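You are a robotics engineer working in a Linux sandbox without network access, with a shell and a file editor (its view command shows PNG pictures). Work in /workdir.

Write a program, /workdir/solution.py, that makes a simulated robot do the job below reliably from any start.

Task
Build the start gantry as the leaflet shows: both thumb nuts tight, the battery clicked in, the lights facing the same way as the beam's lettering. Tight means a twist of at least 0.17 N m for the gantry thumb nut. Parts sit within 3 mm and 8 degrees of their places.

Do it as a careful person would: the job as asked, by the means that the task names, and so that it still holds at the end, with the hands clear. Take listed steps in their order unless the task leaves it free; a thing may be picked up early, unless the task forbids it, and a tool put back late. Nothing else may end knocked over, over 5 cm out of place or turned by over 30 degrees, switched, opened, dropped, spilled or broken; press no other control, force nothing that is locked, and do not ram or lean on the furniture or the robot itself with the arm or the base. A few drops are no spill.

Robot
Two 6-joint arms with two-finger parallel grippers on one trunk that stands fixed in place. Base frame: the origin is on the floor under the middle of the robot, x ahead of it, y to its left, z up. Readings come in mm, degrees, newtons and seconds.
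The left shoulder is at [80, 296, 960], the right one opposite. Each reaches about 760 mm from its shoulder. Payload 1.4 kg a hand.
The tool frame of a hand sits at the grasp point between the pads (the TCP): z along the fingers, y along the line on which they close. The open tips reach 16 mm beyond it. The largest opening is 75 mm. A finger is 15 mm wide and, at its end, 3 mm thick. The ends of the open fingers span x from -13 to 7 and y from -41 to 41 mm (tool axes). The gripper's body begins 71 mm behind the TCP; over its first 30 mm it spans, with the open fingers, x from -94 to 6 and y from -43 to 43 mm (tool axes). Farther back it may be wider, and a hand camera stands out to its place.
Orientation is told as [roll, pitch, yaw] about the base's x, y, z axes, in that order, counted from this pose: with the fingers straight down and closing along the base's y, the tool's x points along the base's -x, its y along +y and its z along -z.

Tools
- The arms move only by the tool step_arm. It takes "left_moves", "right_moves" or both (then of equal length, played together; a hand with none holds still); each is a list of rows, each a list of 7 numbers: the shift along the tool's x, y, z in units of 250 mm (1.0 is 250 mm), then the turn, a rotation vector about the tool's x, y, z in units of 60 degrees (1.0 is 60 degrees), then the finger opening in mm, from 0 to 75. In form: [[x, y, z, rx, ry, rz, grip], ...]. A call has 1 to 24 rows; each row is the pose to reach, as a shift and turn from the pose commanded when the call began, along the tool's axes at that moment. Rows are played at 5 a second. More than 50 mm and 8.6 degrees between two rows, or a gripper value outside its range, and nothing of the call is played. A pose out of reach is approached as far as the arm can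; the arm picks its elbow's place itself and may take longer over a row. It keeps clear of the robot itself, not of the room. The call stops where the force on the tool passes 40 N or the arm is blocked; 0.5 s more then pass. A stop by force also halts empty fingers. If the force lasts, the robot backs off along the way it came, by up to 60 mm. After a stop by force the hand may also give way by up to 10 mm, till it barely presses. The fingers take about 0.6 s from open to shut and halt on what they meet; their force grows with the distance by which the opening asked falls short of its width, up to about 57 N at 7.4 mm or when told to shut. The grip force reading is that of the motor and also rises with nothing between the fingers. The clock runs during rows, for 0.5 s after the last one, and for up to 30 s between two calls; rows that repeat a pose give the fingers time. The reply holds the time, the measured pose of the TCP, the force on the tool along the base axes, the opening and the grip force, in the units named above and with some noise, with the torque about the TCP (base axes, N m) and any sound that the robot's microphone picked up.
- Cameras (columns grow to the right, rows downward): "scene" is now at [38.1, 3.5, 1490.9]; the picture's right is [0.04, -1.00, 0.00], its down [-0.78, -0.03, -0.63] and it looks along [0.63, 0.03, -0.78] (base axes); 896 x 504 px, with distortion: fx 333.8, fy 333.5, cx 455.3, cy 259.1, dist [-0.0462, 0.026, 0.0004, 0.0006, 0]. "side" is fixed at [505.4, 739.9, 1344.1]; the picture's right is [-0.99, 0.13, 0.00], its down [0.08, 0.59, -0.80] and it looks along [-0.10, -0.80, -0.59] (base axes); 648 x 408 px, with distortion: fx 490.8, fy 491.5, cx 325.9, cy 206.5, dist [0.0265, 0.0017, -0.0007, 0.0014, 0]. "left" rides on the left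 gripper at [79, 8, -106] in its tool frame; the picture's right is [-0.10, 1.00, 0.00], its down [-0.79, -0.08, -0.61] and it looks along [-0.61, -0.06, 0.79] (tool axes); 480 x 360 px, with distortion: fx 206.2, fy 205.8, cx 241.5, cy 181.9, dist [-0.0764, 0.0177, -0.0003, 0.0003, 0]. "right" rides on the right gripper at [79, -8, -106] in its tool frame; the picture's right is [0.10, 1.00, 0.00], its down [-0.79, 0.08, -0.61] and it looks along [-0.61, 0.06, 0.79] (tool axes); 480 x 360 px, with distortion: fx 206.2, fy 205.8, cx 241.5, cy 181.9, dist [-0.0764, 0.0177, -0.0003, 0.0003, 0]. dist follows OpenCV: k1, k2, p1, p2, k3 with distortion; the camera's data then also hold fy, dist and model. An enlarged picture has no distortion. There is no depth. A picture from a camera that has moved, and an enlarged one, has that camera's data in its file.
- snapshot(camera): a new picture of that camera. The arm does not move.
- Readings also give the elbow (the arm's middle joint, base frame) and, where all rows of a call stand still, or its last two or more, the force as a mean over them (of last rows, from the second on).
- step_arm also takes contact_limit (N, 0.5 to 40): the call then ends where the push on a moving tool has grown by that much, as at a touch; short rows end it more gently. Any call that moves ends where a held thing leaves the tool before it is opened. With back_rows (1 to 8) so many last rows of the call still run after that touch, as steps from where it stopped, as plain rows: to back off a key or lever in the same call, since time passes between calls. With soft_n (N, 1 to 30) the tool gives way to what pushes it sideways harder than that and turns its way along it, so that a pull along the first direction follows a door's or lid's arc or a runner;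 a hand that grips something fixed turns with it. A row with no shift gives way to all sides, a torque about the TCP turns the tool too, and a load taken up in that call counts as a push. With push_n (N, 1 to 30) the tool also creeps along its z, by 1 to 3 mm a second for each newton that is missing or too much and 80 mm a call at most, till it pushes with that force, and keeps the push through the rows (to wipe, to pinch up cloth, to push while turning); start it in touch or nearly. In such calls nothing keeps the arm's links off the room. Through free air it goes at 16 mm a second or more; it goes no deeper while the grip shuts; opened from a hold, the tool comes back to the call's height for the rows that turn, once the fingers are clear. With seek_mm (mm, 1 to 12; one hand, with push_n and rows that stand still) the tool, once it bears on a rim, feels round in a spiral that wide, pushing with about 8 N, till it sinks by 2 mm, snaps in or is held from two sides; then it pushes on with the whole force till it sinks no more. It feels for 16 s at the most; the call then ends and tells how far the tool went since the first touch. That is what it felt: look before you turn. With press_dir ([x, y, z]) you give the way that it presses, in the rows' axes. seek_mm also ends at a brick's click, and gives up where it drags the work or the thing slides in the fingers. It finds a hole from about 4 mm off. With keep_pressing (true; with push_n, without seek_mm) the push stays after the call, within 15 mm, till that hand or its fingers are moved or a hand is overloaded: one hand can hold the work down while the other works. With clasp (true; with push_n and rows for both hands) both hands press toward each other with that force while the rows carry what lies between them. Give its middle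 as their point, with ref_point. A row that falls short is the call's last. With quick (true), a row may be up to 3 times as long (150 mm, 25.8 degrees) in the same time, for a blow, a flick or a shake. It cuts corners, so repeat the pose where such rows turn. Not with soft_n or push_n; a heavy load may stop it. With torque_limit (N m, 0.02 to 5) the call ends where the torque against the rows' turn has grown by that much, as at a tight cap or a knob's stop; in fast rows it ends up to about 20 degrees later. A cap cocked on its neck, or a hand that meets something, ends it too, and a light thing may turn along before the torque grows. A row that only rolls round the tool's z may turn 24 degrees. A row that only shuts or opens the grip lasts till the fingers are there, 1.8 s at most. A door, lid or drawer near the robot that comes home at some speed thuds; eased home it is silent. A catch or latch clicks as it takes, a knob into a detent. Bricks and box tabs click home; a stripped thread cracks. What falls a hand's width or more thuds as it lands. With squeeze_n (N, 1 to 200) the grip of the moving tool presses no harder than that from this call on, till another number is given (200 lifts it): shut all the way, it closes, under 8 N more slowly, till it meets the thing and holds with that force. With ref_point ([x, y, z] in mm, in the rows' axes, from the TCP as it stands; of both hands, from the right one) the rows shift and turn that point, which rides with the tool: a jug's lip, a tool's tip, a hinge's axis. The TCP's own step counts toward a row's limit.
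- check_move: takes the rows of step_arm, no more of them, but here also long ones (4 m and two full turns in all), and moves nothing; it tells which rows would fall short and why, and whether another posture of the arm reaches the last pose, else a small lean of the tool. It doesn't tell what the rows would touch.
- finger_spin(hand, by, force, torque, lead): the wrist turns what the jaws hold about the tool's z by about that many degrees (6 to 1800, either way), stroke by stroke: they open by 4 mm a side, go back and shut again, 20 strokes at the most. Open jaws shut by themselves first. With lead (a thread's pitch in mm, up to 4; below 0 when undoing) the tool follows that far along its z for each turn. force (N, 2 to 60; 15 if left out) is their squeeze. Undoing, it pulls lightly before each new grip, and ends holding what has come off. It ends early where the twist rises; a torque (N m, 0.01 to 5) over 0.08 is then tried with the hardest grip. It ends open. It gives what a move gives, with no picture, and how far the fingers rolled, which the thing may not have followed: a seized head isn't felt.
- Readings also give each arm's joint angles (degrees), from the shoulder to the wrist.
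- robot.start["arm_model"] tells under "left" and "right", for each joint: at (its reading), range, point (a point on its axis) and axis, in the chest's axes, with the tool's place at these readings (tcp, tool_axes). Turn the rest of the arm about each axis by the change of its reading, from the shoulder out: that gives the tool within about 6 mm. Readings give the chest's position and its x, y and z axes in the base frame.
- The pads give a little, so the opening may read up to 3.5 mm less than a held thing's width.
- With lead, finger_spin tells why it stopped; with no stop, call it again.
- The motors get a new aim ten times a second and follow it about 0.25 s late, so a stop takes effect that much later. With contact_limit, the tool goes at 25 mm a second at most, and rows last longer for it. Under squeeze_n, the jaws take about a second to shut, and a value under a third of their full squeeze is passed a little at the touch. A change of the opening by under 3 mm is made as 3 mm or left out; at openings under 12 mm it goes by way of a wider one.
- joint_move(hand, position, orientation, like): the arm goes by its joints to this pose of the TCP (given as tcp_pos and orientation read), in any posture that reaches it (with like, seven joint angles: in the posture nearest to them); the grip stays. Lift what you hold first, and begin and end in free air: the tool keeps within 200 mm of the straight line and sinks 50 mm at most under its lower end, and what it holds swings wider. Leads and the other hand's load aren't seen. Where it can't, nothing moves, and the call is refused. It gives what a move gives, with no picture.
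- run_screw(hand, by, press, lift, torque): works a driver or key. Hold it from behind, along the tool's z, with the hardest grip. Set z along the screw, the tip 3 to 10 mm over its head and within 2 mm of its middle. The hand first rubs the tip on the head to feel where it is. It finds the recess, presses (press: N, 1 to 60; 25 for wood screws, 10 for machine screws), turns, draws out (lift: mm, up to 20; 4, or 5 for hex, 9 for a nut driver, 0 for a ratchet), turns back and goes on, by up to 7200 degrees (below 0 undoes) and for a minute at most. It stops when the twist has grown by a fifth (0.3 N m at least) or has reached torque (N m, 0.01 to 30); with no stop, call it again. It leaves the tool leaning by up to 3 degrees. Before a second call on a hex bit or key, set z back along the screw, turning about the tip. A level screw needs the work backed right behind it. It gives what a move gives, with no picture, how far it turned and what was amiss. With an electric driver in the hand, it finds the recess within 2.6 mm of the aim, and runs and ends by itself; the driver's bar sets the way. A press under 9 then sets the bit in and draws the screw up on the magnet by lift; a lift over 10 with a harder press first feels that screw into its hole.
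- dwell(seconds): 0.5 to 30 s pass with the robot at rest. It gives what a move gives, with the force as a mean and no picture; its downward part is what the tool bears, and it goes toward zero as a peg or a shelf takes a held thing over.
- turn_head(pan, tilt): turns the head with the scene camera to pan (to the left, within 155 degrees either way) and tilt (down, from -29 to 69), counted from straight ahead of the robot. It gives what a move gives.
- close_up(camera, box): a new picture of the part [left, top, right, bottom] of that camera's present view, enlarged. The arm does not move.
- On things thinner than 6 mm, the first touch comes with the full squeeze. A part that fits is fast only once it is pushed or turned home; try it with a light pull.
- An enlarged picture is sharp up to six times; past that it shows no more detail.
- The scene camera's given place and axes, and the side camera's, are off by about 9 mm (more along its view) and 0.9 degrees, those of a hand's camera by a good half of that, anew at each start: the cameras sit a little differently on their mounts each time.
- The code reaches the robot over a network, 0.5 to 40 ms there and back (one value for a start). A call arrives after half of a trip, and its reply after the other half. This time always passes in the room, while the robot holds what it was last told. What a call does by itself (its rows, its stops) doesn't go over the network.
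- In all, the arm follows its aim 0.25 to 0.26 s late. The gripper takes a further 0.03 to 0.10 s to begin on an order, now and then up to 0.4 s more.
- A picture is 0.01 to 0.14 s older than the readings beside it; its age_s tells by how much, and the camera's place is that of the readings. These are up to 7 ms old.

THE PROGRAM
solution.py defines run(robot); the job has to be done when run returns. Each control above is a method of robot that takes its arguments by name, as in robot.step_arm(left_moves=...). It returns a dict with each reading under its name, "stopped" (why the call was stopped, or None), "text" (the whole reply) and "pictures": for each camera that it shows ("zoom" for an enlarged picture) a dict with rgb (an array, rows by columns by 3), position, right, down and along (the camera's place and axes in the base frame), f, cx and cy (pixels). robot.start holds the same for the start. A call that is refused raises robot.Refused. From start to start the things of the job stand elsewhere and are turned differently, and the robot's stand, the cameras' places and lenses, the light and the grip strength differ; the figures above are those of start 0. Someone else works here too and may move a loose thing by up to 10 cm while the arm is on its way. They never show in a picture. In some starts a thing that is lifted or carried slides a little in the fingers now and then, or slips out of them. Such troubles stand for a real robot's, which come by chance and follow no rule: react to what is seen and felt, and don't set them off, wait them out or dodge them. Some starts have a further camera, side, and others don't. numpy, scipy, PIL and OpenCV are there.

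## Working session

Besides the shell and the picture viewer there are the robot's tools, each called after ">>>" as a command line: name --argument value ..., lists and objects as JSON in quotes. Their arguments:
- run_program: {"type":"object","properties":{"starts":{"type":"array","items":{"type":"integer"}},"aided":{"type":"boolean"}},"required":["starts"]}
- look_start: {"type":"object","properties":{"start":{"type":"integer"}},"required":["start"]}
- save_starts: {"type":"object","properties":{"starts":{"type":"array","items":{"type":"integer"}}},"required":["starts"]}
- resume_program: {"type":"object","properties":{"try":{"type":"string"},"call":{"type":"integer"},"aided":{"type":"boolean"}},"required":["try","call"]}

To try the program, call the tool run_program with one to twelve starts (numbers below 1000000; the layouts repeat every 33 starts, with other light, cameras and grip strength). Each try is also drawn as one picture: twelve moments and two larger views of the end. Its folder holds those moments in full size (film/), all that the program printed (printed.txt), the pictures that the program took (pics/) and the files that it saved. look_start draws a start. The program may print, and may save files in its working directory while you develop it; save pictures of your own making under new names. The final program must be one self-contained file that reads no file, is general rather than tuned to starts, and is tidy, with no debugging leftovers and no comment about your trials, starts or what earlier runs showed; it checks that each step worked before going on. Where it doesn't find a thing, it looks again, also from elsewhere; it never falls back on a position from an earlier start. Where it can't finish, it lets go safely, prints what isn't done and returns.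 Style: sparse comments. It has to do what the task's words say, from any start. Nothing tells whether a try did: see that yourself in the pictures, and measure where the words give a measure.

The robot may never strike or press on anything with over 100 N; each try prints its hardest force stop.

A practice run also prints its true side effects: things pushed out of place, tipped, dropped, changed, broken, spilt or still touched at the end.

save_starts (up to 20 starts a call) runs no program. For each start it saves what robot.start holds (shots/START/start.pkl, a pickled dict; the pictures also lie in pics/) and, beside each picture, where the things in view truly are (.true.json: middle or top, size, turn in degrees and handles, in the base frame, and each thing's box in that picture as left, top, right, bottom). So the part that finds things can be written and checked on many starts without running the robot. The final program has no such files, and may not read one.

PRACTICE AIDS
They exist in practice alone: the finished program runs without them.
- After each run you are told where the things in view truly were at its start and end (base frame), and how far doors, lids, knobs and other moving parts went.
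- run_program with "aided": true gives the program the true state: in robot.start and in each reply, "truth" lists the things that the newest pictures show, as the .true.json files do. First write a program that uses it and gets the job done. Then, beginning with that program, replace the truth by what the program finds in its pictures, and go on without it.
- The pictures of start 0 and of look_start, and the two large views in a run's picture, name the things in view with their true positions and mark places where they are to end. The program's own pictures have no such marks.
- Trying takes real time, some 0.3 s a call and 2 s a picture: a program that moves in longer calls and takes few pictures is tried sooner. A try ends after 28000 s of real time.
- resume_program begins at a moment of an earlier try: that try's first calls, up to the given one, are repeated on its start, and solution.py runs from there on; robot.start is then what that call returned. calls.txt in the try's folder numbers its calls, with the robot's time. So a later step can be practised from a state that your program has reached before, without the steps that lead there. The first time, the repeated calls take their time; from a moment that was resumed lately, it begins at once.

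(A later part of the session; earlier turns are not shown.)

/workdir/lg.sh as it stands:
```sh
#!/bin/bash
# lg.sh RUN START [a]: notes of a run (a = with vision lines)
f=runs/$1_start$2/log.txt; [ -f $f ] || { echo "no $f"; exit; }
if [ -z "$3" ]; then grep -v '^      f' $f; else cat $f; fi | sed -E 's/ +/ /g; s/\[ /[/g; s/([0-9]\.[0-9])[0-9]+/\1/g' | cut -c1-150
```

```bash
cd /workdir && cat src/g_plan.py
```

```text
# ---------------------------------------------------------------- room to move

FINGER = np.array([(16, -4.65, 2.7), (2.4, -16.9, 5.15), (-11, -29.7, 7.6), (-45, -56, 21.7), (-62, -80, 25)])
BODY = np.array([(-44, 0, z, 33) for z in (-110, -140, -170)] + [(90, 0, -118, 24), (60, 0, -125, 14), (35, 0, -128, 14),
                                                                  (10, 0, -130, 14)], float)
LIMBS = ((1, (0, 0, 264), 50), (2, (80, 0, 50), 45), (2, (160, 0, 60), 42), (3, (0, 0, 0), 45), (3, (35, 0, 55), 38),
         (3, (74, 0, 20), 38), (3, (74, 0, 68), 36))


@functools.lru_cache(32)
def hand_balls(width):
    """Balls that fill the hand, as x, y, z and radius in the tool's frame; the fingers' come first."""
    balls = []
    for z, n in ((14.6, 3), (8.5, 3), (2.4, 4), (-4, 4), (-11, 4), (-21, 4), (-32, 4), (-45, 3)):
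        back, thick = (np.interp(z, FINGER[::-1, 0], FINGER[::-1, k]) for k in (1, 2))
        balls += [(x, side * (width + thick) / 2, z, thick / 2) for side in (1, -1)
                  for x in np.linspace(back + thick / 2, 6.5 - thick / 2, n)]
    half = max(43, width / 2 + 25) - 16
    balls += [(x, y, -81, 20) for x in np.linspace(-76, -11, 4) for y in np.linspace(-half, half, 4)]
    return np.vstack([balls, BODY])


FINGER_BALLS = 58


def arm_balls(hand, q, width, load=np.zeros((0, 4))):
    """The middles and radii of the balls that fill an arm and its load, for one set of joint angles or for many."""
    frames, own = links(hand, q), np.vstack([hand_balls(round(width)), load])
    P = own[:, :3] @ frames[6][..., :3, :3].swapaxes(-1, -2) + frames[6][..., None, :3, 3]
    limbs = np.stack([frames[j][..., :3, :3] @ np.array(p, float) + frames[j][..., :3, 3] for j, p, _ in LIMBS], -2)
    return np.concatenate([P, limbs], -2), np.r_[own[:, 3], [r for _, _, r in LIMBS]]


class Balls:
    """An arm without its fingers, as something that hides things."""

    def __init__(self, hand, q, width):
        P, radii = (a[FINGER_BALLS:] for a in arm_balls(hand, q, width))
        self.P, self.radii = P, radii + 6
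        self.centre = (P.min(0) + P.max(0)) / 2
        self.reach = np.linalg.norm(P - self.centre, axis=1).max() + 50

    def hides(self, points, eye):
        rays, d = points - eye, self.P - eye
        lengths = (rays ** 2).sum(1)[:, None]
        along = rays @ d.T
        t = np.clip(along / lengths, 0, 1)
        return ((d ** 2).sum(1) - 2 * t * along + t * t * lengths < self.radii ** 2).any(1)


ROBOT_BLOCKS = [(tf((-75, 0, 446)), np.array([225, 400, 447.0])), (tf((-20, 0, 1250)), np.array([90, 110, 360.0]))]


def block_distance(P, T, half):
    d = abs((P - T[:3, 3]) @ T[:3, :3]) - half
    d, inside = np.maximum(d, 0), np.minimum(np.maximum(np.maximum(d[..., 0], d[..., 1]), d[..., 2]), 0)
    return np.sqrt(np.einsum('...i,...i', d, d)) + inside


def shape_balls(shape, T):
    """Balls that hold a shape's blocks, in the frame in which it has the pose T."""
    balls = []
    for B, half in shape.blocks:
        pitch = max(np.sort(half)[1], 6) if np.sort(half)[0] > 4 else 6
        counts = np.maximum(np.round(half / pitch), 1).astype(int)
        cells = itertools.product(*(((np.arange(n) + 0.5) / n * 2 - 1) * h for n, h in zip(counts, half)))
        balls += [np.r_[apply(T @ B, p), 0.8 * np.linalg.norm(half / counts)] for p in cells]
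    return np.array(balls)


class World:
    """What one arm has to keep clear of, in the robot's frame."""

    def __init__(self, eyes, hand, layout, other_q=None):
        belief, other = eyes.belief, eyes.arms[OTHER[hand]]
        self.hand, self.back = hand, inv(belief.pose('robot'))
        self.table = self.back @ belief.pose('table')
        self.other = arm_balls(other.hand, other.q if other_q is None else other_q, other.width)
        self.things = []
        for name, T in layout:
            shape, T = eyes.shape(name), self.back @ T
            corners = apply(T, shape.corners)
            self.things.append((corners.min(0), corners.max(0), 5 * (name == 'leaflet'),
                                [(T @ B, half) for B, half in shape.blocks]))

    def clearance(self, q, width, load=np.zeros((0, 4)), enough=25):
        """For each set of joint angles, the millimetres to spare; the fingers need least and may go near the table."""
        P, radii = arm_balls(self.hand, q, width, load)
        radii = radii + np.r_[[0] * FINGER_BALLS, [4] * (len(radii) - FINGER_BALLS - len(LIMBS) - len(load)),
                              [0] * len(load), [8] * len(LIMBS)]
        x, y, z = np.moveaxis((P - self.table[:3, 3]) @ self.table[:3, :3], -1, 0)
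        z = z - radii
        z[:, :FINGER_BALLS] = np.minimum(5 * z[:, :FINGER_BALLS] - 6, z[:, :FINGER_BALLS] + 6)
        spare = np.minimum(np.minimum(np.minimum(-x, y) - radii - 5, z), enough).ravel()
        P, radii = P.reshape(-1, 3), np.tile(radii, len(q))
        x, y, z, span = *P.T, radii + enough
        robot = [((-300, -400, 0), (150, 400, 1600), 8, ROBOT_BLOCKS)]
        for lo, hi, margin, blocks in self.things + robot:
            near = np.nonzero((z - span < hi[2]) & (x - span < hi[0]) & (x + span > lo[0]) & (y - span < hi[1])
                              & (y + span > lo[1]))[0]
            for T, half in blocks if len(near) else ():
                spare[near] = np.minimum(spare[near], block_distance(P[near], T, half) - radii[near] - margin)
        Q, sizes = self.other
        near = np.nonzero((y - span < Q[:, 1].max() + 70) & (y + span > Q[:, 1].min() - 70))[0]
        if len(near):
            spare[near] = np.minimum(spare[near], (cdist(P[near], Q[::2]) - sizes[::2]).min(1) - radii[near] - 20)
        return spare.reshape(len(q), -1).min(1)

    def cost(self, poses, width, rise=30, firm=False, rough=False, slack=0):
        """What it costs to hold the tool at each pose, to back out of it and to rise from it; infinite if it can't.

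        In a firm pose the wrist can bear a hard push down. A rough answer goes by the joints alone."""
        poses = self.back @ poses
        cost, left = np.zeros(len(poses)), np.nonzero(poses[:, 2, 2] < 0.3)[0]
        moves = [(0, 0), (40, 0), (0, rise), (20, 0), (0, rise / 3), (0, rise * 2 / 3)]
        joints, spare, angles = np.full(len(poses), 99.0), np.full(len(poses), 12.0), []
        for back, up in moves[:1 if rough else 6 if rise > 50 else 4]:
            angles.append(np.zeros((len(poses), 6)))
            angles[-1][left] = ik(self.hand, backed_off(raised(poses[left], up), back))
            joints[left] = np.minimum(joints[left], room(angles[-1][left]) - 5 * rough + min(slack, 3))
            left = left[joints[left] > 2.5]
        if firm:
            cost[left] = wrist_lever(self.hand, angles[0][left]) / (60 + 6 * slack)
            left = left[cost[left] < 1]
        for q in angles if not rough else ():
            if len(left):
                spare[left] = np.minimum(spare[left], self.clearance(q[left], width, enough=12) + slack)
                left = left[spare[left] > 0.8]
        total = np.full(len(poses), np.inf)
        total[left] = cost[left] + 5 / (joints[left] - 1) + 3 / spare[left] + 0.5 * (1 + poses[left, 2, 2])
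        return total

    def route(self, start, end, width, load=np.zeros((0, 4))):
        """Joint angles to pass on a clear way between two postures; a narrow way only where there is no wide one."""
        for margin in (20, 11, 5):
            path = self.explore(start, end, width, load, margin)
            if path:
                return path
        raise Trouble(f'no clear way was found for the {self.hand} arm')

    def explore(self, start, end, width, load, margin):
        ends = self.clearance(np.array([start, end]), width, load)
        places = fk(self.hand, np.array([start, end]))[:, :3, 3]

        def shortfall(q):
            away = cdist(fk(self.hand, q)[:, :3, 3], places) + 60 * cdist(q, [start, end])
            needed = (ends - 1.5 - 0.1 * abs(ends) + 0.007 * margin * away).min(1)
            return np.minimum(needed, margin) - self.clearance(q, width, load)

        def length(a, b):
            return abs(b - a) @ JOINT_ARMS

        def clear(a, b):
            return shortfall(np.linspace(a, b, 3 + int(length(a, b) / 22))[1:]).max() <= 0

        def exits(q):
            T = fk(self.hand, q)
            vias = ik(self.hand, np.array([raised(backed_off(T, back), up) for back, up in EXITS]))
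            return [[q]] + [[q, via] for via in vias[room(vias) > 0] if clear(q, via)]

        if clear(start, end):
            return [end]
        trees = [exits(start), exits(end)]
        for a, b in sorted(itertools.product(*trees), key=lambda pair: len(pair[0]) + len(pair[1]))[1:]:
            if clear(a[-1], b[-1]):
                return a[1:] + b[::-1]
        random = np.random.default_rng(margin)
        for spread in np.geomspace(0.12, 0.9, 14):
            share = random.uniform(-0.1, 1.1, (40, 1)).clip(0, 1)
            vias = start + share * (end - start) + spread * (random.normal(size=(40, 6)) * (0.5, 0.5, 0.6, 1, 0.7, 0.8)
                                                             - (0, 0.5, 0.3, -0.6, 0, 0))
            vias = vias[room(vias) > 1]
            vias = vias[shortfall(vias) <= -2] if len(vias) else vias
            for via in sorted(vias, key=lambda via: length(start, via) + length(via, end))[:10]:
                joined = []
                for tree in trees:
                    nearest = sorted(tree[1:], key=lambda path: length(path[-1], via))[:2]
                    path = next((path for path in tree[:1] + nearest if clear(path[-1], via)), None)
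                    if path:
                        joined.append(path)
                        tree.append(path + [via])
                if len(joined) == 2:
                    return joined[0][1:] + [via] + joined[1][::-1]
        return None


EXITS = ((0, 50), (50, 0), (40, 40), (0, 110))
JOINT_ARMS = np.array([450, 450, 400, 250, 170, 110.0])


# ---------------------------------------------------------------- grasps

OPENING = 14
ANGLES = [quarter + angle for quarter in range(0, 360, 90) for angle in (0, 15, 30, 38, 45, 52, 60, 75)]
TIPS = np.array([(6.5, 0, 16), (-4.65, 0, 16), (-16.9, 0, 2.4)])
PAD = np.array([(x, 0, z) for z in np.arange(-13, 16, 2.0) for x in np.arange(-29.5, 6, 2.0)
                if x > np.interp(z, FINGER[::-1, 0], FINGER[::-1, 1])])


class Grasps:
    """The ways to pinch a thing: the tool's pose in its frame, the width between the fingers, and a cost."""

    def __init__(self, thing):
        found = []
        for axis, low, high, points in thing.pinches:
            width, flat = high[axis] - low[axis] + 2, [k for k in range(3) if k != axis]
            low, high = np.array(low)[flat], np.array(high)[flat]

            def area(G):
                on = apply(G, PAD)[:, flat]
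                return 4 * np.clip(np.minimum(on - low, high - on).min(1) / 2 + 0.5, 0, 1).sum()

            for sign, angle in itertools.product((1,) if len(thing.twins) > 1 else (1, -1), ANGLES):
                y, z = sign * np.eye(3)[axis], -np.eye(3)[flat[1]]
                R = np.c_[np.cross(y, z), y, z] @ ry(angle * RAD)
                poses = [backed_off(tf(point, R), depth) @ tf((max(0, 2.5 - 0.3 * depth), 0, 0))
                         for point in points for depth in (11, 7, 2, -5)]
                if not points and R[2, 2] < 0.1:
                    floor = 2.3 - (TIPS @ R.T)[:, 2].min()
                    poses = [max((tf((x, 0, floor), R) for x in range(-14, 15)), key=lambda G: area(G) - G[:3, 2] @ G[:3, 3])]
                found += [(G, width, 90 / min(area(G), 320)) for G in poses
                          if area(G) >= 45 + 15 * bool(points) and self.fits(thing.shape, G, width)]
        self.poses, self.widths, self.costs = (np.array(a) for a in zip(*found))

    @staticmethod
    def fits(shape, G, width):
        for opening, back, least in ((0, 0, -0.5), (OPENING, 0, 2), (OPENING, 15, 2), (OPENING, 30, 2)):
            balls = hand_balls(round(width + opening))
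            P = apply(backed_off(G, back), balls[:, :3])
            radii = balls[:, 3] + 4 * (np.arange(len(balls)) >= FINGER_BALLS)
            if min((block_distance(P, T, half) - radii).min() for T, half in shape.blocks) < least:
                return False
        return True

    def table(self, world, poses, only=None, **needs):
        """The cost of each grasp on the thing at each of these poses."""
        cost = np.full((len(poses), len(self.poses)), np.inf)
        for width in np.unique(self.widths):
            which = np.nonzero((self.widths == width) & (True if only is None else only))[0]
            tools = (np.array(poses)[:, None] @ self.poses[which]).reshape(-1, 4, 4)
            cost[:, which] = world.cost(tools, width + OPENING, **needs).reshape(len(poses), -1)
        return cost

    def shun(self, G, cost):
        """Makes the grasps that are turned like this one dearer."""
        self.costs = self.costs + cost * ((self.poses[:, :3, :3] * G[:3, :3]).sum((1, 2)) > 2.85)

    def above_table(self, T):
        """Which grasps keep the hand above the table."""
        balls = hand_balls(40)
        tools, radii = T @ self.poses, balls[:, 3] + 3.5 * (np.arange(len(balls)) >= FINGER_BALLS)
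        return (tools[:, 2, :3] @ balls[:, :3].T + tools[:, 2, 3:] - radii).min(1) > TABLE + 1.3


def on_beam(T):
    return T[2, 3] > TABLE + TOWER


def plan(worlds, thing, grasps, start, goals, needs, rests, now=None):
    """The first move that leads to a goal: hand, grasp, the twin that it takes, and where to put the thing down first.

    `rests` gives the poses in which it may be put down, by tilt. With the worlds as they are `now`, a first move is
    made in those, and has to end on the table."""
    twins = start @ thing.twins
    picks = {hand: grasps.table(world, twins) + grasps.costs for hand, world in (now or worlds).items()}
    first = np.array([picks[hand].min(0) for hand in worlds])
    last = np.array([grasps.table(world, goals, **needs).min(0) for world in worlds.values()])
    if not (np.isfinite(first).any() and np.isfinite(last).any()):
        return None

    def move(cost, stop):
        h, g = np.unravel_index(cost.argmin(), cost.shape)
        hand = list(worlds)[h]
        return Move(hand, g, thing.twins[picks[hand][:, g].argmin()], stop, cost.min())

    best = move(first + last + (np.inf if now else 0), None)
    if best.cost < first.min() + last.min() + REGRASP:
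        return best
    stops, extra, costs = [], [], []
    for poses, tippy in rests():
        twins = poses[:, None] @ thing.twins
        rough = [[grasps.table(world, twins[:, k], only=grasps.above_table(twins[0, k]), rough=True)
                  for k in range(len(thing.twins))] for world in worlds.values()]
        stops, extra, costs = stops + list(poses), extra + list(tippy), costs + [np.min(rough, axis=1)]
    if not stops:
        return best if np.isfinite(best.cost) else None
    costs, extra, checked = np.concatenate(costs, axis=1), np.array(extra) + REGRASP, set()
    barred = np.array([np.inf if now and on_beam(T) else 0 for T in stops])
    for _ in range(250):
        onward = last
        for _ in range(3):
            then = (costs + (onward + grasps.costs)[:, None]).min((0, 2)) + extra
            onward = np.minimum(last, (costs + then[:, None]).min(1))
        total = costs + first[:, None] + (then + barred)[:, None]
        if total.min() >= best.cost:
            break
        chain = [total.min((0, 2)).argmin()]
        for _ in range(3):
            h, g = np.unravel_index((costs[:, chain[-1]] + onward + grasps.costs).argmin(), last.shape)
            chain += [(costs[h, :, g] + then).argmin()] * int(onward[h, g] < last[h, g])
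        if checked.issuperset(chain):
            return move(total[:, chain[0]], stops[chain[0]])
        for k in set(chain) - checked:
            costs[:, k] = [grasps.table(world, stops[k] @ thing.twins).min(0) for world in worlds.values()]
        checked.update(chain)
        globals().get('DBG', []).append((round(total.min(), 1), chain))  #D
    return best if np.isfinite(best.cost) else None


REGRASP = 2.0
Move = collections.namedtuple('Move', 'hand grasp twin stop cost')
```

```bash
cd /workdir && cat exp/e11.py exp/devtools.py && cat replay.py && cat mt.py && ls runs/026_start36 | head -20 && ./lg.sh 026 36 | tail -45
```

```text
_run, _Builder = run, Builder
class TimeUp(BaseException): pass
_add = Log.add
def _capped(s, n, k, r):
    _add(s, n, k, r)
    if s.t > 2700: raise TimeUp
Log.add = _capped
def run(robot):
    r = Log(robot); t0 = time.process_time()
    try: _run(r)
    except TimeUp: print('TIME CAP')
    except Exception: print(traceback.format_exc()[-600:])
    r.save(); print('t', round(r.t), 'cpu', round(time.process_time() - t0))


import pickle, time, sys, traceback
class Log:
    before = 0
    def __init__(s, robot):
        s.r = robot; s.log = []; s.start = robot.start; s.Refused = robot.Refused; s.t = 0; s.n = 0; s.add('start', {}, robot.start)
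    def add(s, n, k, r):
        d = {a: b for a, b in r.items() if a != 'pictures'}
        d['pics'] = {c: {a: b for a, b in p.items() if a != 'rgb'} for c, p in r.get('pictures', {}).items()}
        s.t = r.get('t', s.t); s.log.append((n, k, d))
    def save(s): pickle.dump(s.log, open('log.pkl', 'wb'))
    def __getattr__(s, n):
        def f(**k):
            try: r = getattr(s.r, n)(**k)
            except s.Refused as e:
                s.add(n, k, {'refused': str(e)}); open('log.txt', 'a').write(f'REFUSED {n} {e}\n'); raise
            s.add(n, k, r)
            odd = [l for l in r.get('text', '').splitlines() if n != 'close_up' and not l.startswith(('t:', 'left', 'right', 'chest', 'head', 'stops so', 'taken', 'stopped ', 'stopped in'))]
            if odd or r.get('stopped'): open('log.txt', 'a').write(f'{s.t:5.0f} [{len(s.log)}] SAYS {(r.get("stopped") or "")[:90]} {odd}\n'[:300].rstrip() + '\n')
            return r
        return f
np.set_printoptions(precision=2, suppress=True, linewidth=200)
SC = np.array([1, 1, 1, RAD, RAD, RAD])
def _trace(self, views, name, best, blockers, tried=()):
    view = views[0]; im = np.clip(view.image[..., ::-1], 0, 255).astype(np.uint8).copy()
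    shape = table_shape() if name == 'table' else self.shape(name)
    e = seen_edges(view, shape, best.pose, blockers, .5)
    if e is not None:
        for (u, v), k in zip(e['uv'], edge_terms(view, e, best.pose, .2)[3]): cv2.circle(im, (int(u*16), int(v*16)), 10, (0,255,0) if k > .5 else (255,0,255), -1, cv2.LINE_AA, 4)
    n = len(self.robot.log); off = gap(best.pose, self.belief.pose(name)) / SC if name in self.known + list(SIDE) else np.zeros(6)
    text = f'{n} t{self.robot.t:.0f} {view.camera[:5]} {name} b{best.backed:.2f} c{best.coloured:.2f} L{best.length:.0f}'
    cv2.putText(im, text, (2, 13), 0, .45, (0,0,255), 1); cv2.putText(im, str(off.round(1)), (2, 28), 0, .45, (0,0,255), 1)
    self.k = getattr(self, 'k', 0) + 1
    cv2.imwrite(f'f{self.k:03d}_{name.replace(" ", "")}.jpg', im, [cv2.IMWRITE_JPEG_QUALITY, 85])
    open('log.txt', 'a').write(f'      f{self.k:03d} {text} {off.round(1)}{" id" if tried else ""}\n')
def _note(self, text):
    open('log.txt', 'a').write(f'{self.robot.t:5.0f} [{len(self.robot.log)}] {text}\n')
if 'Eyes' in globals(): Eyes.trace = _trace
if 'Hands' in globals(): Hands.note = _note
def checkpoint(j, tag):
    n = len(j.robot.log) - 1 + getattr(j.robot, 'before', 0)
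    s = dict(belief=j.belief.__dict__, eyes={k: getattr(j.eyes, k) for k in ('known', 'phantoms', 'wood')},
             lenses={c: {k: (v.shape if k == 'rgb' else v) for k, v in p.items()} for c, p in j.eyes.lenses.items()},
             arms={h: {k: ({a: b for a, b in v.items() if a != 'pictures'} if k == 'reply' else v) for k, v in a.__dict__.items() if k not in ('robot', 'belief')} for h, a in j.arms.items()},
             job={k: v for k, v in j.__dict__.items() if k in ('placed', 'site', 'done', 'attempts', 'pad_give', 'shoved')}, n=n)
    pickle.dump(s, open(f'ck{n:04d}_{tag.replace(" ", "")}.pkl', 'wb'))
def resumed(robot, path):
    s = pickle.load(open(path, 'rb')); r = Log(robot); r.before = s['n']
    pics = {c.split()[0]: dict(p, rgb=np.zeros(p['rgb'], np.uint8)) for c, p in s['lenses'].items()}
    r.start = dict(s['arms']['left']['reply'], **{k: v for k, v in s['arms']['right']['reply'].items() if k.startswith('right')}, pictures=pics)
    j = Builder(r); j.belief.__dict__.update(s['belief']); j.eyes.__dict__.update(s['eyes']); j.__dict__.update(s['job']); j.done = set(j.done); j.placed = s['job'].get('fitted', j.placed)
    for h, a in j.arms.items(): a.__dict__.update(s['arms'][h])
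    return r, j
if 'Builder' in globals():
    _persist = Builder.persist
    def _kept(self, step, *args):
        checkpoint(self, step.__name__ + ''.join(args)); return _persist(self, step, *args)
    Builder.persist = _kept
"""Replays a run's logged replies against its own solution.py (or the current one): rp(dir, hook)"""
import pickle,glob,os,sys,cv2,numpy as np,tempfile
from ld import load
class End(BaseException): pass
class Replay:
    class Refused(Exception): pass
    def __init__(s,d,upto=None):
        s.d=os.path.abspath(d);s.l=load(s.d);s.i=0;s.upto=upto or len(s.l)-1
        s.start=dict(s.l[0][2]);s.start['pictures']={c:dict(p,rgb=cv2.imread(f'{s.d}/pics/000_{c}.png')[...,::-1].copy()) for c,p in s.start['pics'].items()}
    def __getattr__(s,n):
        def f(**k):
            s.i+=1
            if s.i>s.upto or s.l[s.i][0]!=n: raise End(f'{s.i} {n}')
            r=dict(s.l[s.i][2]);r.pop('last',0)
            if 'refused' in r: raise s.Refused(r['refused'])
            r['pictures']={c:dict(p,file=r['file'],rgb=cv2.imread(r['file'])[...,::-1].copy()) for c,p in r['pics'].items()}
            return r
        return f
def rp(d,hook=None,upto=None,code=None):
    r=Replay(d,upto);g={'__name__':'x'};src=open(code or d+'/solution.py').read();exec(compile(src,'solution.py','exec'),g)
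    g['Log'].save=lambda s:None
    for c in ('Hands',):
        init=g[c].__init__
        def keep(s,*a,init=init): g['J']=s;init(s,*a)
        g[c].__init__=keep
    if hook: hook(g)
    here=os.getcwd();os.makedirs('/workdir/v/rp',exist_ok=True);os.chdir('/workdir/v/rp');[os.remove(f) for f in glob.glob('*')]
    try: g['run'](r)
    except End as e: print('replay ended at',e)
    finally: os.chdir(here)
    return g
"""mt.py RUN k1 k2 ... : montage of trace pictures, each scaled to 480 wide"""
import sys,glob,cv2,numpy as np
d='runs/%s_start%s'%tuple(sys.argv[1].split(':'))
ims=[]
for k in sys.argv[2:]:
    f=glob.glob(f'{d}/f{int(k):03d}_*')[0] if k.isdigit() else f'{d}/{k}'
    im=cv2.imread(f);s=480/im.shape[1];im=cv2.resize(im,None,fx=s,fy=s,interpolation=cv2.INTER_AREA)
    o=np.zeros((360,480,3),np.uint8);o[:im.shape[0]]=im[:360];cv2.putText(o,k[-20:],(2,354),0,.5,(0,255,255),1);ims.append(o)
c=min(len(ims),3 if len(ims)!=4 else 2)
while len(ims)%c: ims.append(np.zeros_like(ims[0]))
cv2.imwrite('v/m.png',np.vstack([np.hstack(ims[i:i+c]) for i in range(0,len(ims),c)]))
calls.txt
ck0000_get_ready.pkl
ck0052_make_room.pkl
ck0151_steptower1.pkl
ck0225_steptower2.pkl
ck0311_stepbeam.pkl
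ck0374_stepnut1.pkl
ck0576_stepnut2.pkl
ck0773_stepbattery.pkl
ck1005_stand_down.pkl
f001_table.jpg
f002_leaflet.jpg
f003_base.jpg
f004_base.jpg
f005_beam.jpg
f006_rack.jpg
f007_battery.jpg
f008_flag.jpg
f009_redlight.jpg
f010_yellowlight.jpg
 962 [740] nut [0.2 0.1 2.2 ] base [422.3 16.5] 84.3
 977 [744] stroke off [1.9 3.8 -1.4 0.0 0.0 0.7] lag 1.2 m 0.0
 986 [749] nut [0.1 0.1 1.6] base [422.3 16.8] 84.4
 993 [751] SAYS stopped in row 13 (left hand): the torque grew by the amount asked; the commanded pose is []
 994 [752] stopped stopped in row 13 (left hand): the torque grew by the amount a
 994 [752] stroke off [1.7 2.7 0.1 0.3 -0.3 157.8] lag 0.4 m 0.0
 998 [756] nut [0.1 0.1 1.2] base [421.9 16.5] 84.3
 999 [757] width 24.4 of 25.2 force 56.4
 1013 [769] twists [0. 0.2 0.3 0.3 0.2 0.3 0.3 0.3 0.3 0.4 0.3 0.4 0.4] turned 12.8
 1017 [774] seated ['left camera'] [0.2 0.0 0.9 0.1 -1.2 -0.5]
 1017 [775] == battery: left cost 9.2 tilt 0 stop [420. 257. 748.5]
 1027 [783] TROUBLE the battery is no longer there
 1031 [788] == battery: left cost 9.5 tilt 30 stop [420. 257. 748.5]
 1044 [799] width 45.2 of 46.0 force 55.9
 1057 [810] put down at height 0.5 off [-3.6 0.5 0.7 -0.0 1.3 0.4]
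 1061 [815] == battery: left cost 5.6 tilt 38 stop [400. -260. 740.]
 1067 [823] TROUBLE the battery does not lie as expected
 1071 [828] == battery: left cost 5.8 tilt 38 stop [400. -260. 740.]
 1074 [836] TROUBLE the battery does not lie as expected
 1078 [841] == battery: left cost 6.0 tilt 38 stop [400. -260. 740.]
 1081 [849] TROUBLE the battery does not lie as expected
 1084 [854] == battery: left cost 6.2 tilt 38 stop [400. -260. 740.]
 1088 [862] TROUBLE the battery does not lie as expected
 1091 [867] == battery: left cost 6.4 tilt 39 stop [400. -260. 740.]
 1094 [875] TROUBLE the battery does not lie as expected
 1098 [880] == battery: left cost 6.6 tilt 38 stop [400. -260. 740.]
 1101 [888] TROUBLE the battery does not lie as expected
 1105 [893] == battery: left cost 6.8 tilt 38 stop [400. -260. 740.]
 1108 [901] TROUBLE the battery does not lie as expected
 1112 [906] == battery: left cost 7.0 tilt 38 stop [400. -260. 740.]
 1115 [914] TROUBLE the battery does not lie as expected
 1119 [919] == battery: left cost 7.2 tilt 38 stop [400. -260. 740.]
 1123 [927] TROUBLE the battery does not lie as expected
 1126 [932] == battery: left cost 7.4 tilt 38 stop [400. -260. 740.]
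 1130 [940] TROUBLE the battery does not lie as expected
 1133 [945] == battery: left cost 7.6 tilt 38 stop [400. -260. 740.]
 1137 [953] TROUBLE the battery does not lie as expected
 1140 [958] == battery: left cost 7.8 tilt 39 stop [400. -260. 740.]
 1144 [966] TROUBLE the battery does not lie as expected
 1147 [971] == battery: left cost 8.0 tilt 39 stop [400. -260. 740.]
 1150 [979] TROUBLE the battery does not lie as expected
 1154 [985] == battery: left cost 8.2 tilt 38 stop [400. -260. 740.]
 1157 [993] TROUBLE the battery does not lie as expected
 1161 [998] == battery: left cost 8.4 tilt 39 stop [400. -260. 740.]
 1164 [1006] TROUBLE the battery does not lie as expected
```

```bash
cd /workdir && grep -n "battery" runs/026_start36/log.txt | sed -n 1,30p | cut -c1-130; python3 mt.py 026:36 304 306 318 319 325 326 && cp v/m.png v/m1.png; python3 mt.py 026:45 318 319 320 322 323 324
```

```text
7:      f007 13 t8 scene battery b0.73 c0.42 L244 [0. 0. 0. 0. 0. 0.] id
433: 1017 [775] == battery: left cost 9.2 tilt 0 stop [420.  257.  748.5]
434:      f304 778 t1022 left  battery b0.78 c0.65 L241 [  3.4   1.4 -14.2   0.4  -1.9  -0.3] id
435:      f305 778 t1022 left  battery b0.76 c0.70 L242 [  3.2   1.3 -13.8   0.3  -3.6  -0.5]
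436:      f306 781 t1025 left  battery b0.69 c0.40 L244 [  0.8   0.6 -12.5   0.4  -3.9  -0.1]
437:      f307 783 t1027 left  battery b0.66 c0.32 L242 [  1.8   0.3 -13.2   0.3  -3.6  -0. ]
438: 1027 [783] TROUBLE the battery is no longer there
439: 1031 [788] == battery: left cost 9.5 tilt 30 stop [420.  257.  748.5]
440:      f308 791 t1036 left  battery b0.87 c0.59 L213 [-5.1 -3.3 -0.6 -0.5  0.5  0.2] id
441:      f309 791 t1036 left  battery b0.86 c0.59 L213 [-5.1 -3.3 -0.5 -0.4  0.5  0.2]
442:      f310 794 t1039 left  battery b0.86 c0.73 L194 [ 0.7 -0.4  1.4  0.  -0.1 -0.2]
443:      f311 796 t1041 left  battery b0.82 c0.60 L186 [-0.3 -0.   0.3 -0.2  0.1 -0.2]
445:      f312 801 t1046 left  battery b0.79 c0.83 L177 [ 0.1  0.5 -0.4  0.1 -0.3  0. ]
446:      f313 804 t1051 left  battery b0.74 c0.71 L177 [-0.   0.   0.  -0.  -0.4 -0.1]
449:      f315 814 t1061 left  battery b0.86 c0.70 L204 [-0.2  0.1 -0.1 -0.1 -0.  -0.1] id
450:      f316 814 t1061 left  battery b0.86 c0.70 L204 [-0.2  0.1 -0.1 -0.1 -0.  -0.1]
451: 1061 [815] == battery: left cost 5.6 tilt 38 stop [ 400. -260.  740.]
452:      f317 818 t1067 left  battery b0.46 c-0.84 L86 [ -4.2  29.5  33.5 -68.6 -67.8  71.8] id
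453:      f318 818 t1067 left  battery b0.52 c-0.50 L246 [-0.6 -0.7  0.8  0.1  0.1  0.2]
454:      f319 820 t1067 left  battery b0.89 c-0.52 L23 [0. 0. 0. 0. 0. 0.] id
455:      f320 821 t1067 left  battery b0.00 c0.00 L0 [0. 0. 0. 0. 0. 0.] id
456:      f321 822 t1067 left  battery b0.42 c-0.84 L89 [0. 0. 0. 0. 0. 0.] id
457:      f322 823 t1067 left  battery b0.00 c0.00 L0 [0. 0. 0. 0. 0. 0.] id
458: 1067 [823] TROUBLE the battery does not lie as expected
459:      f323 827 t1071 scene battery b0.85 c0.35 L239 [0. 0. 0. 0. 0. 0.] id
460: 1071 [828] == battery: left cost 5.8 tilt 38 stop [ 400. -260.  740.]
461:      f324 831 t1074 left  battery b0.42 c-0.91 L89 [  0.8  27.2 -13.1  67.5  71.   68. ] id
462:      f325 831 t1074 left  battery b0.51 c-0.50 L246 [-1.9 -1.3  0.7  0.5  0.5  0.2]
463:      f326 833 t1074 left  battery b0.41 c-0.88 L29 [0. 0. 0. 0. 0. 0.] id
464:      f327 834 t1074 left  battery b0.80 c-0.31 L47 [0. 0. 0. 0. 0. 0.] id
```

View /workdir/v/m1.png

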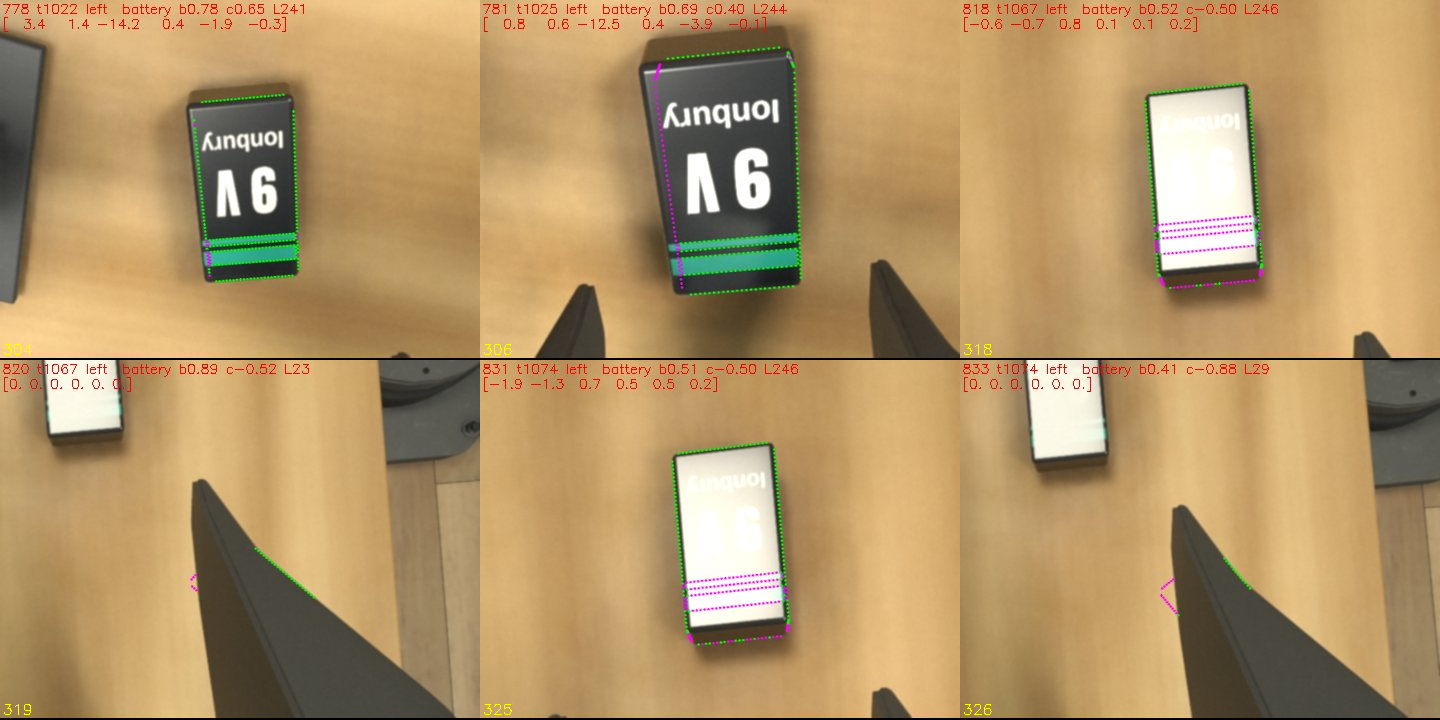

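View /workdir/v/m.png

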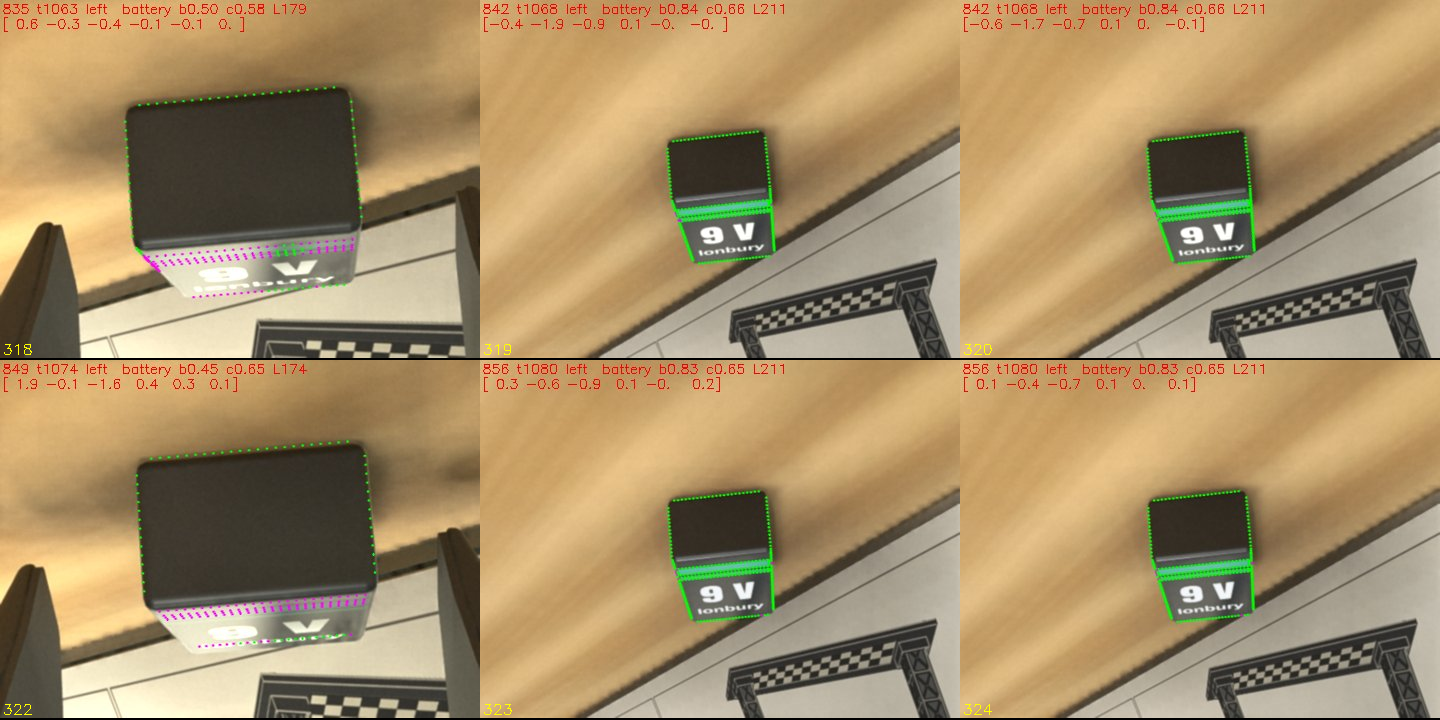

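```bash
cd /workdir && grep -n -A14 "1150 \|1160 \|1161 \|1162 " runs/026_start45/log.txt | sed -n 1,34p | cut -c1-200; cat t34.py; python3 t34.py 026_start45 933 941 left | cut -c1-220
```

```text
495:      f347 928 t1162 left  battery b0.81 c0.27 L242 [ 0.3 -0.2 -0.3  0.1 -0.1 -0.1]
496-      f348 930 t1163 left  battery b0.82 c0.21 L243 [ 0.1 -0.3 -0.2 -0.1 -0.1 -0. ]
497- 1167 [934] width 25.5 of 26.0 force 58.3
498-      f349 936 t1169 left  battery b0.77 c0.20 L242 [-0.2 -0.1 -0.3 -0.4 -0.   0.2]
499- 1173 [937] SAYS stopped in row 18 (left hand): the force on the tool passed its limit at 40 N (the reading []
500- 1174 [938] TROUBLE stopped in row 18 (left hand): the force on the tool passed its limit at 40 N (the readings are from after the stop); the commanded pose is now the measured one
501-      f350 944 t1178 left  battery b0.84 c0.82 L235 [ 0.2  0.   0.1  0.   0.1 -0.1]
502-      f351 945 t1178 left  beam b0.82 c0.96 L960 [-0.  -1.6  0.3 -0.2  0.1  0. ]
503- 1178 [945] witness merit 0.90 of 8 from [-122.2  -202.73   23.44]
504-      f352 948 t1182 right base b0.84 c0.84 L1556 [-1.2  1.2 -0.5  0.1  0.   0.2]
505-      f353 951 t1184 left  beam b0.81 c0.96 L1042 [ 0.1 -0.   0.  -0.2  0.3 -0.1]
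506-      f354 951 t1184 left  battery b0.83 c0.84 L235 [-0.4  0.1  0.1  0.1  0.2 -0.1]
507-      f355 953 t1184 right beam b0.78 c0.88 L359 [-0.2  0.1  0.5  0.1 -0.4 -0.1]
508-      f356 953 t1184 right battery b0.81 c0.81 L140 [ 0.2 -0.8 -0.2  0.1 -0.1  0.1]
509-      f357 957 t1186 left  beam b0.79 c0.96 L1086 [ 0.1 -0.1  0.4 -0.1  0.1 -0. ]
--
621:      f438 1150 t1372 left  yellow light b0.84 c0.81 L114 [ 3.4 -1.2 -1.5 -0.5 -0.1 -0.2] id
622:      f439 1150 t1372 left  yellow light b0.84 c0.81 L114 [ 3.4 -1.1 -1.5 -0.5 -0.2 -0.2]
623-      f440 1153 t1375 left  yellow light b0.83 c0.82 L102 [ 0.5 -2.8 -0.5 -0.4  0.  -0.1]
624-      f441 1157 t1378 left  yellow light b0.78 c0.64 L93 [ 0.7 -1.7 -0.3 -0.3  0.  -0.1]
625- 1383 [1162] width 23.1 of 24 force 57.9
626-      f442 1164 t1385 left  yellow light b0.73 c0.86 L109 [-0.1 -1.1 -3.8  4.9  0.5 -0.2]
627-      f443 1167 t1391 left  yellow light b0.75 c0.89 L109 [-0.1  0.3 -0.4  0.5  0.2  0. ]
628- 1396 [1173] put down at height 1.2 off [-2.03  1.78  1.41  1.25  0.77 -0.52]
629-      f444 1177 t1400 left  yellow light b0.87 c0.82 L93 [ 0.3 -3.2  0.2 -0.2  0.1 -0.2] id
630-      f445 1177 t1400 left  yellow light b0.86 c0.82 L100 [ 0.5 -3.2  0.4  0.  -0.1 -0.2]
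631- 1400 [1178] == yellow light: left cost 1.4 tilt 30 stop None
632-      f446 1181 t1406 left  yellow light b0.82 c0.89 L156 [-0.   0.5 -0.8  0.1 -0.1  0.5] id
633-      f447 1181 t1406 left  yellow light b0.82 c0.89 L156 [-0.2  0.5 -0.6  0.1  0.   0.4]
634-      f448 1184 t1409 left  yellow light b0.81 c0.79 L159 [ 0.3 -0.9 -0.4 -0.1  0.   0. ]
635-      f449 1186 t1410 left  yellow light b0.79 c0.63 L161 [ 0.1  0.8 -0.1  0.1  0.1  0.7]
636- 1414 [1190] width 22.0 of 23 force 58.0
from dev import *
import sys
d,a,b,h=sys.argv[1],int(sys.argv[2]),int(sys.argv[3]),sys.argv[4]
l=pickle.load(open(f'runs/{d}/log.pkl','rb'))
aim={x:read_pose(l[0][2],x) for x in SIDE};last=l[0][2]
for i,(n,k,r) in enumerate(l[1:],1):
    if n=='joint_move' and 'refused' not in r: aim[k['hand']]=read_pose({k['hand']+'_tcp_pos':k['position'],k['hand']+'_orientation':k['orientation']},k['hand'])
    if n=='step_arm' and 'refused' not in r:
      for x in SIDE:
        if x+'_moves' in k:
            R=np.array(k[x+'_moves']);P=[aim[x]@tf(y[:3]*250,turn(y[3:6]*60*RAD)) for y in R]
            if x==h and a<=i<=b:
                q0=read_joints(last,h);q1=read_joints(r,h);Q=ik(h,np.array(P))-q0
                big=Q[abs(Q).argmax(0),JOINTS]
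                f=lambda v:' '.join(f'{u:5.1f}' for u in v)
                print(i,len(R),'peak',f(big/RAD),'| end',f(Q[-1]/RAD),'| got',f((q1-q0)/RAD),'| z',r[h+'_tcp_pos'][2],'F',f(r[h+'_contact_force']))
            aim[x]=read_pose(r,x) if r['stopped'] else P[-1]
    if 'left_tcp_pos' in r: last=r
    if i==b: print(read_joints(last,h)/RAD,read_joints(last,OTHER[h])/RAD,last[h+'_tcp_pos'],last[OTHER[h]+'_tcp_pos'])
933 4 peak  -0.0  -0.0  -0.0   0.0  -0.0  -0.0 | end  -0.0  -0.0  -0.0   0.0  -0.0  -0.0 | got  -0.0   0.0   0.0  -0.0  -0.0  -0.0 | z 764.8 F   1.1   0.1   0.5
934 6 peak  -0.0  -5.4  -2.7   6.7  -0.0  -0.0 | end  -0.0  -4.2  -1.4   5.6  -0.0  -0.0 | got  -0.1  -4.2  -1.3   5.8  -0.0   0.0 | z 792.4 F   2.9  -0.8   0.8
936 19 peak -42.1  21.2 -83.4  72.7  18.5 -39.8 | end -41.6  14.5 -60.6  55.5  17.4 -38.7 | got -41.7  14.8 -61.3  57.8  16.7 -38.1 | z 940.2 F  -3.8   4.8  -2.1
938 2 peak   0.0  -0.0   0.0  -0.0  -0.0   0.0 | end   0.0  -0.0   0.0  -0.0  -0.0   0.0 | got   0.0   0.0   0.0   0.0   0.0   0.0 | z 940.1 F  -0.4  -0.4  -0.6
941 4 peak   0.3  -0.6   1.4  -3.3   1.8  -1.7 | end   0.2  -0.1   0.5  -2.2   0.8  -0.7 | got   0.0  -0.1   0.8  -2.3   0.6  -0.6 | z 938.2 F   1.1  -1.4   0.2
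[-47.97  43.43 -35.68  68.51  22.82 -45.39] [-19.01 -25.82  29.5   68.47   1.6    2.68] [407.3, -32.1, 938.2] [237.2, -354.0, 999.7]
```

```bash
cd /workdir && ls runs/026_start33/film; grep -n "battery" runs/026_start33/log.txt | cut -c1-130 | sed -n 1,60p | tail -42
```

```text
00_0s.png
01_41s.png
02_88s.png
03_145s.png
04_233s.png
05_323s.png
06_506s.png
07_665s.png
08_824s.png
09_1021s.png
10_1199s.png
11_1437s.png
70:  226 [167] == shove battery left 4.6 tilt 45 by [-22.5   38.97   0.  ] 4
71:      f055 170 t234 left  battery b0.73 c0.45 L235 [ 1.4  0.2 -2.   1.2  0.5  0.8] id
72:      f056 170 t234 left  battery b0.77 c0.39 L235 [ 0.5  1.7 -0.9  0.8  0.2  0.6]
73:      f057 173 t237 left  battery b0.72 c0.19 L240 [-0.3 -1.  -0.1  0.2 -0.1  0.1]
74:      f058 176 t239 left  battery b0.74 c0.14 L241 [ 0.3 -0.5  0.2  0.2 -0.1  0.2]
75:      f059 186 t254 scene battery b0.70 c0.39 L207 [0. 0. 0. 0. 0. 0.] id
426: 1027 [784] == battery: left cost 10.5 tilt 45 stop [579.92  91.5  753.  ]
427:      f306 790 t1040 left  battery b0.77 c0.33 L240 [ 0.7  3.2 -2.4 -0.2 -0.4  0.5] id
428:      f307 790 t1040 left  battery b0.77 c0.33 L241 [ 0.7  3.1 -2.4 -0.2 -0.3  0.4]
429:      f308 793 t1042 left  battery b0.77 c0.04 L244 [-0.4 -0.4 -0.4  0.1 -0.2  0.2]
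430:      f309 796 t1045 left  battery b0.70 c-0.22 L243 [ 1.7 -0.4 -0.3  0.  -0.2  0.1]
432:      f310 803 t1052 left  battery b0.70 c0.14 L206 [ 0.6 -0.4  1.8  1.8  2.1  0.2]
433:      f311 806 t1057 left  battery b0.62 c0.18 L205 [ 0.2 -0.4  0.  -0.6 -0.3  0. ]
436:      f313 817 t1068 left  battery b0.55 c-0.20 L247 [-1.   0.3 -2.2  2.8  1.5  2.9] id
437:      f314 817 t1068 left  battery b0.62 c-0.16 L244 [-0.6 -0.8 -0.9 -0.2  0.1  0.3]
438: 1068 [818] == battery: right cost 5.5 tilt 45 stop [ 400. -300.  740.]
439:      f315 825 t1089 right battery b0.73 c0.51 L102 [ 1.1 -0.9  0.6  1.3 -0.9 -0.9] id
440:      f316 825 t1089 right battery b0.81 c0.55 L101 [ 0.9 -1.  -0.3  0.5  0.3 -0.8]
441:      f317 828 t1092 right battery b0.81 c0.64 L100 [-1.   1.5 -0.5  0.1 -0.   0.2]
442:      f318 832 t1095 right battery b0.76 c0.40 L89 [-0.5  0.8 -0.4 -0.1  0.   0. ]
444:      f319 839 t1102 right battery b0.73 c0.73 L57 [ 0.2 -0.1 -0.3 -0.6  0.9 -0.2]
445:      f320 843 t1109 right battery b0.85 c-0.23 L52 [ 0.1  3.6  0.   4.  -0.   0.3]
448:      f322 853 t1119 right battery b0.68 c-0.33 L94 [-0.  -3.9  0.7 -2.  -0.2 -0.4] id
449:      f323 853 t1119 right battery b0.78 c-0.33 L83 [-0.2 -2.3  0.  -0.1  0.  -0.4]
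450: 1119 [854] == battery: right cost 1.4 tilt 15 stop None
451:      f324 857 t1125 right battery b0.83 c0.51 L223 [   1.     0.2   -0.1    0.1    0.2 -179.7] id
452: 1125 [857] TROUBLE the battery does not lie as expected
453: 1127 [861] == battery: right cost 1.4 tilt 15 stop None
454:      f325 864 t1129 right battery b0.84 c0.51 L222 [-0.4  0.4 -0.2  0.1  0.   0.1] id
455:      f326 864 t1129 right battery b0.83 c0.51 L222 [-0.4  0.4 -0.2  0.1  0.   0. ]
456:      f327 867 t1132 right battery b0.85 c0.50 L231 [ 0.1 -0.1  0.3  0.  -0.  -0. ]
457:      f328 869 t1134 right battery b0.85 c0.31 L234 [-0.2 -0.1  0.4  0.  -0.   0. ]
459:      f329 873 t1138 right battery b0.83 c0.62 L231 [-0.2 -0.   0.1 -0.1  0.  -0.1]
460:      f330 876 t1142 right battery b0.82 c0.87 L231 [ 0.1  0.1 -0.   0.1 -0.1  0.1]
465:      f334 883 t1149 right battery b0.81 c0.87 L232 [-0.1  0.   0.1  0.   0.1  0. ]
467:      f336 885 t1149 left  battery b0.68 c0.71 L96 [-0.3  0.   0.3 -0.   0.4 -0. ]
469:      f338 891 t1153 right battery b0.81 c0.88 L232 [ 0.1 -0.1 -0.1 -0.1 -0.1 -0.1]
471:      f340 893 t1153 left  battery b0.70 c0.71 L97 [-0.4  0.  -0.3  0.   0.3 -0. ]
473:      f342 898 t1156 right battery b0.79 c0.86 L232 [ 0.3 -0.   0.1 -0.  -0.2 -0. ]
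475:      f344 900 t1156 left  battery b0.65 c0.65 L96 [ 0.1  0.1 -0.1  0.   0.2 -0. ]
479:      f346 903 t1158 right battery b0.78 c0.80 L234 [-0.2 -0.1  0.1 -0.1  0.  -0. ]
481:      f348 905 t1158 left  battery b0.65 c0.65 L95 [-0.1 -0.   0.6  0.   0.1 -0. ]
```

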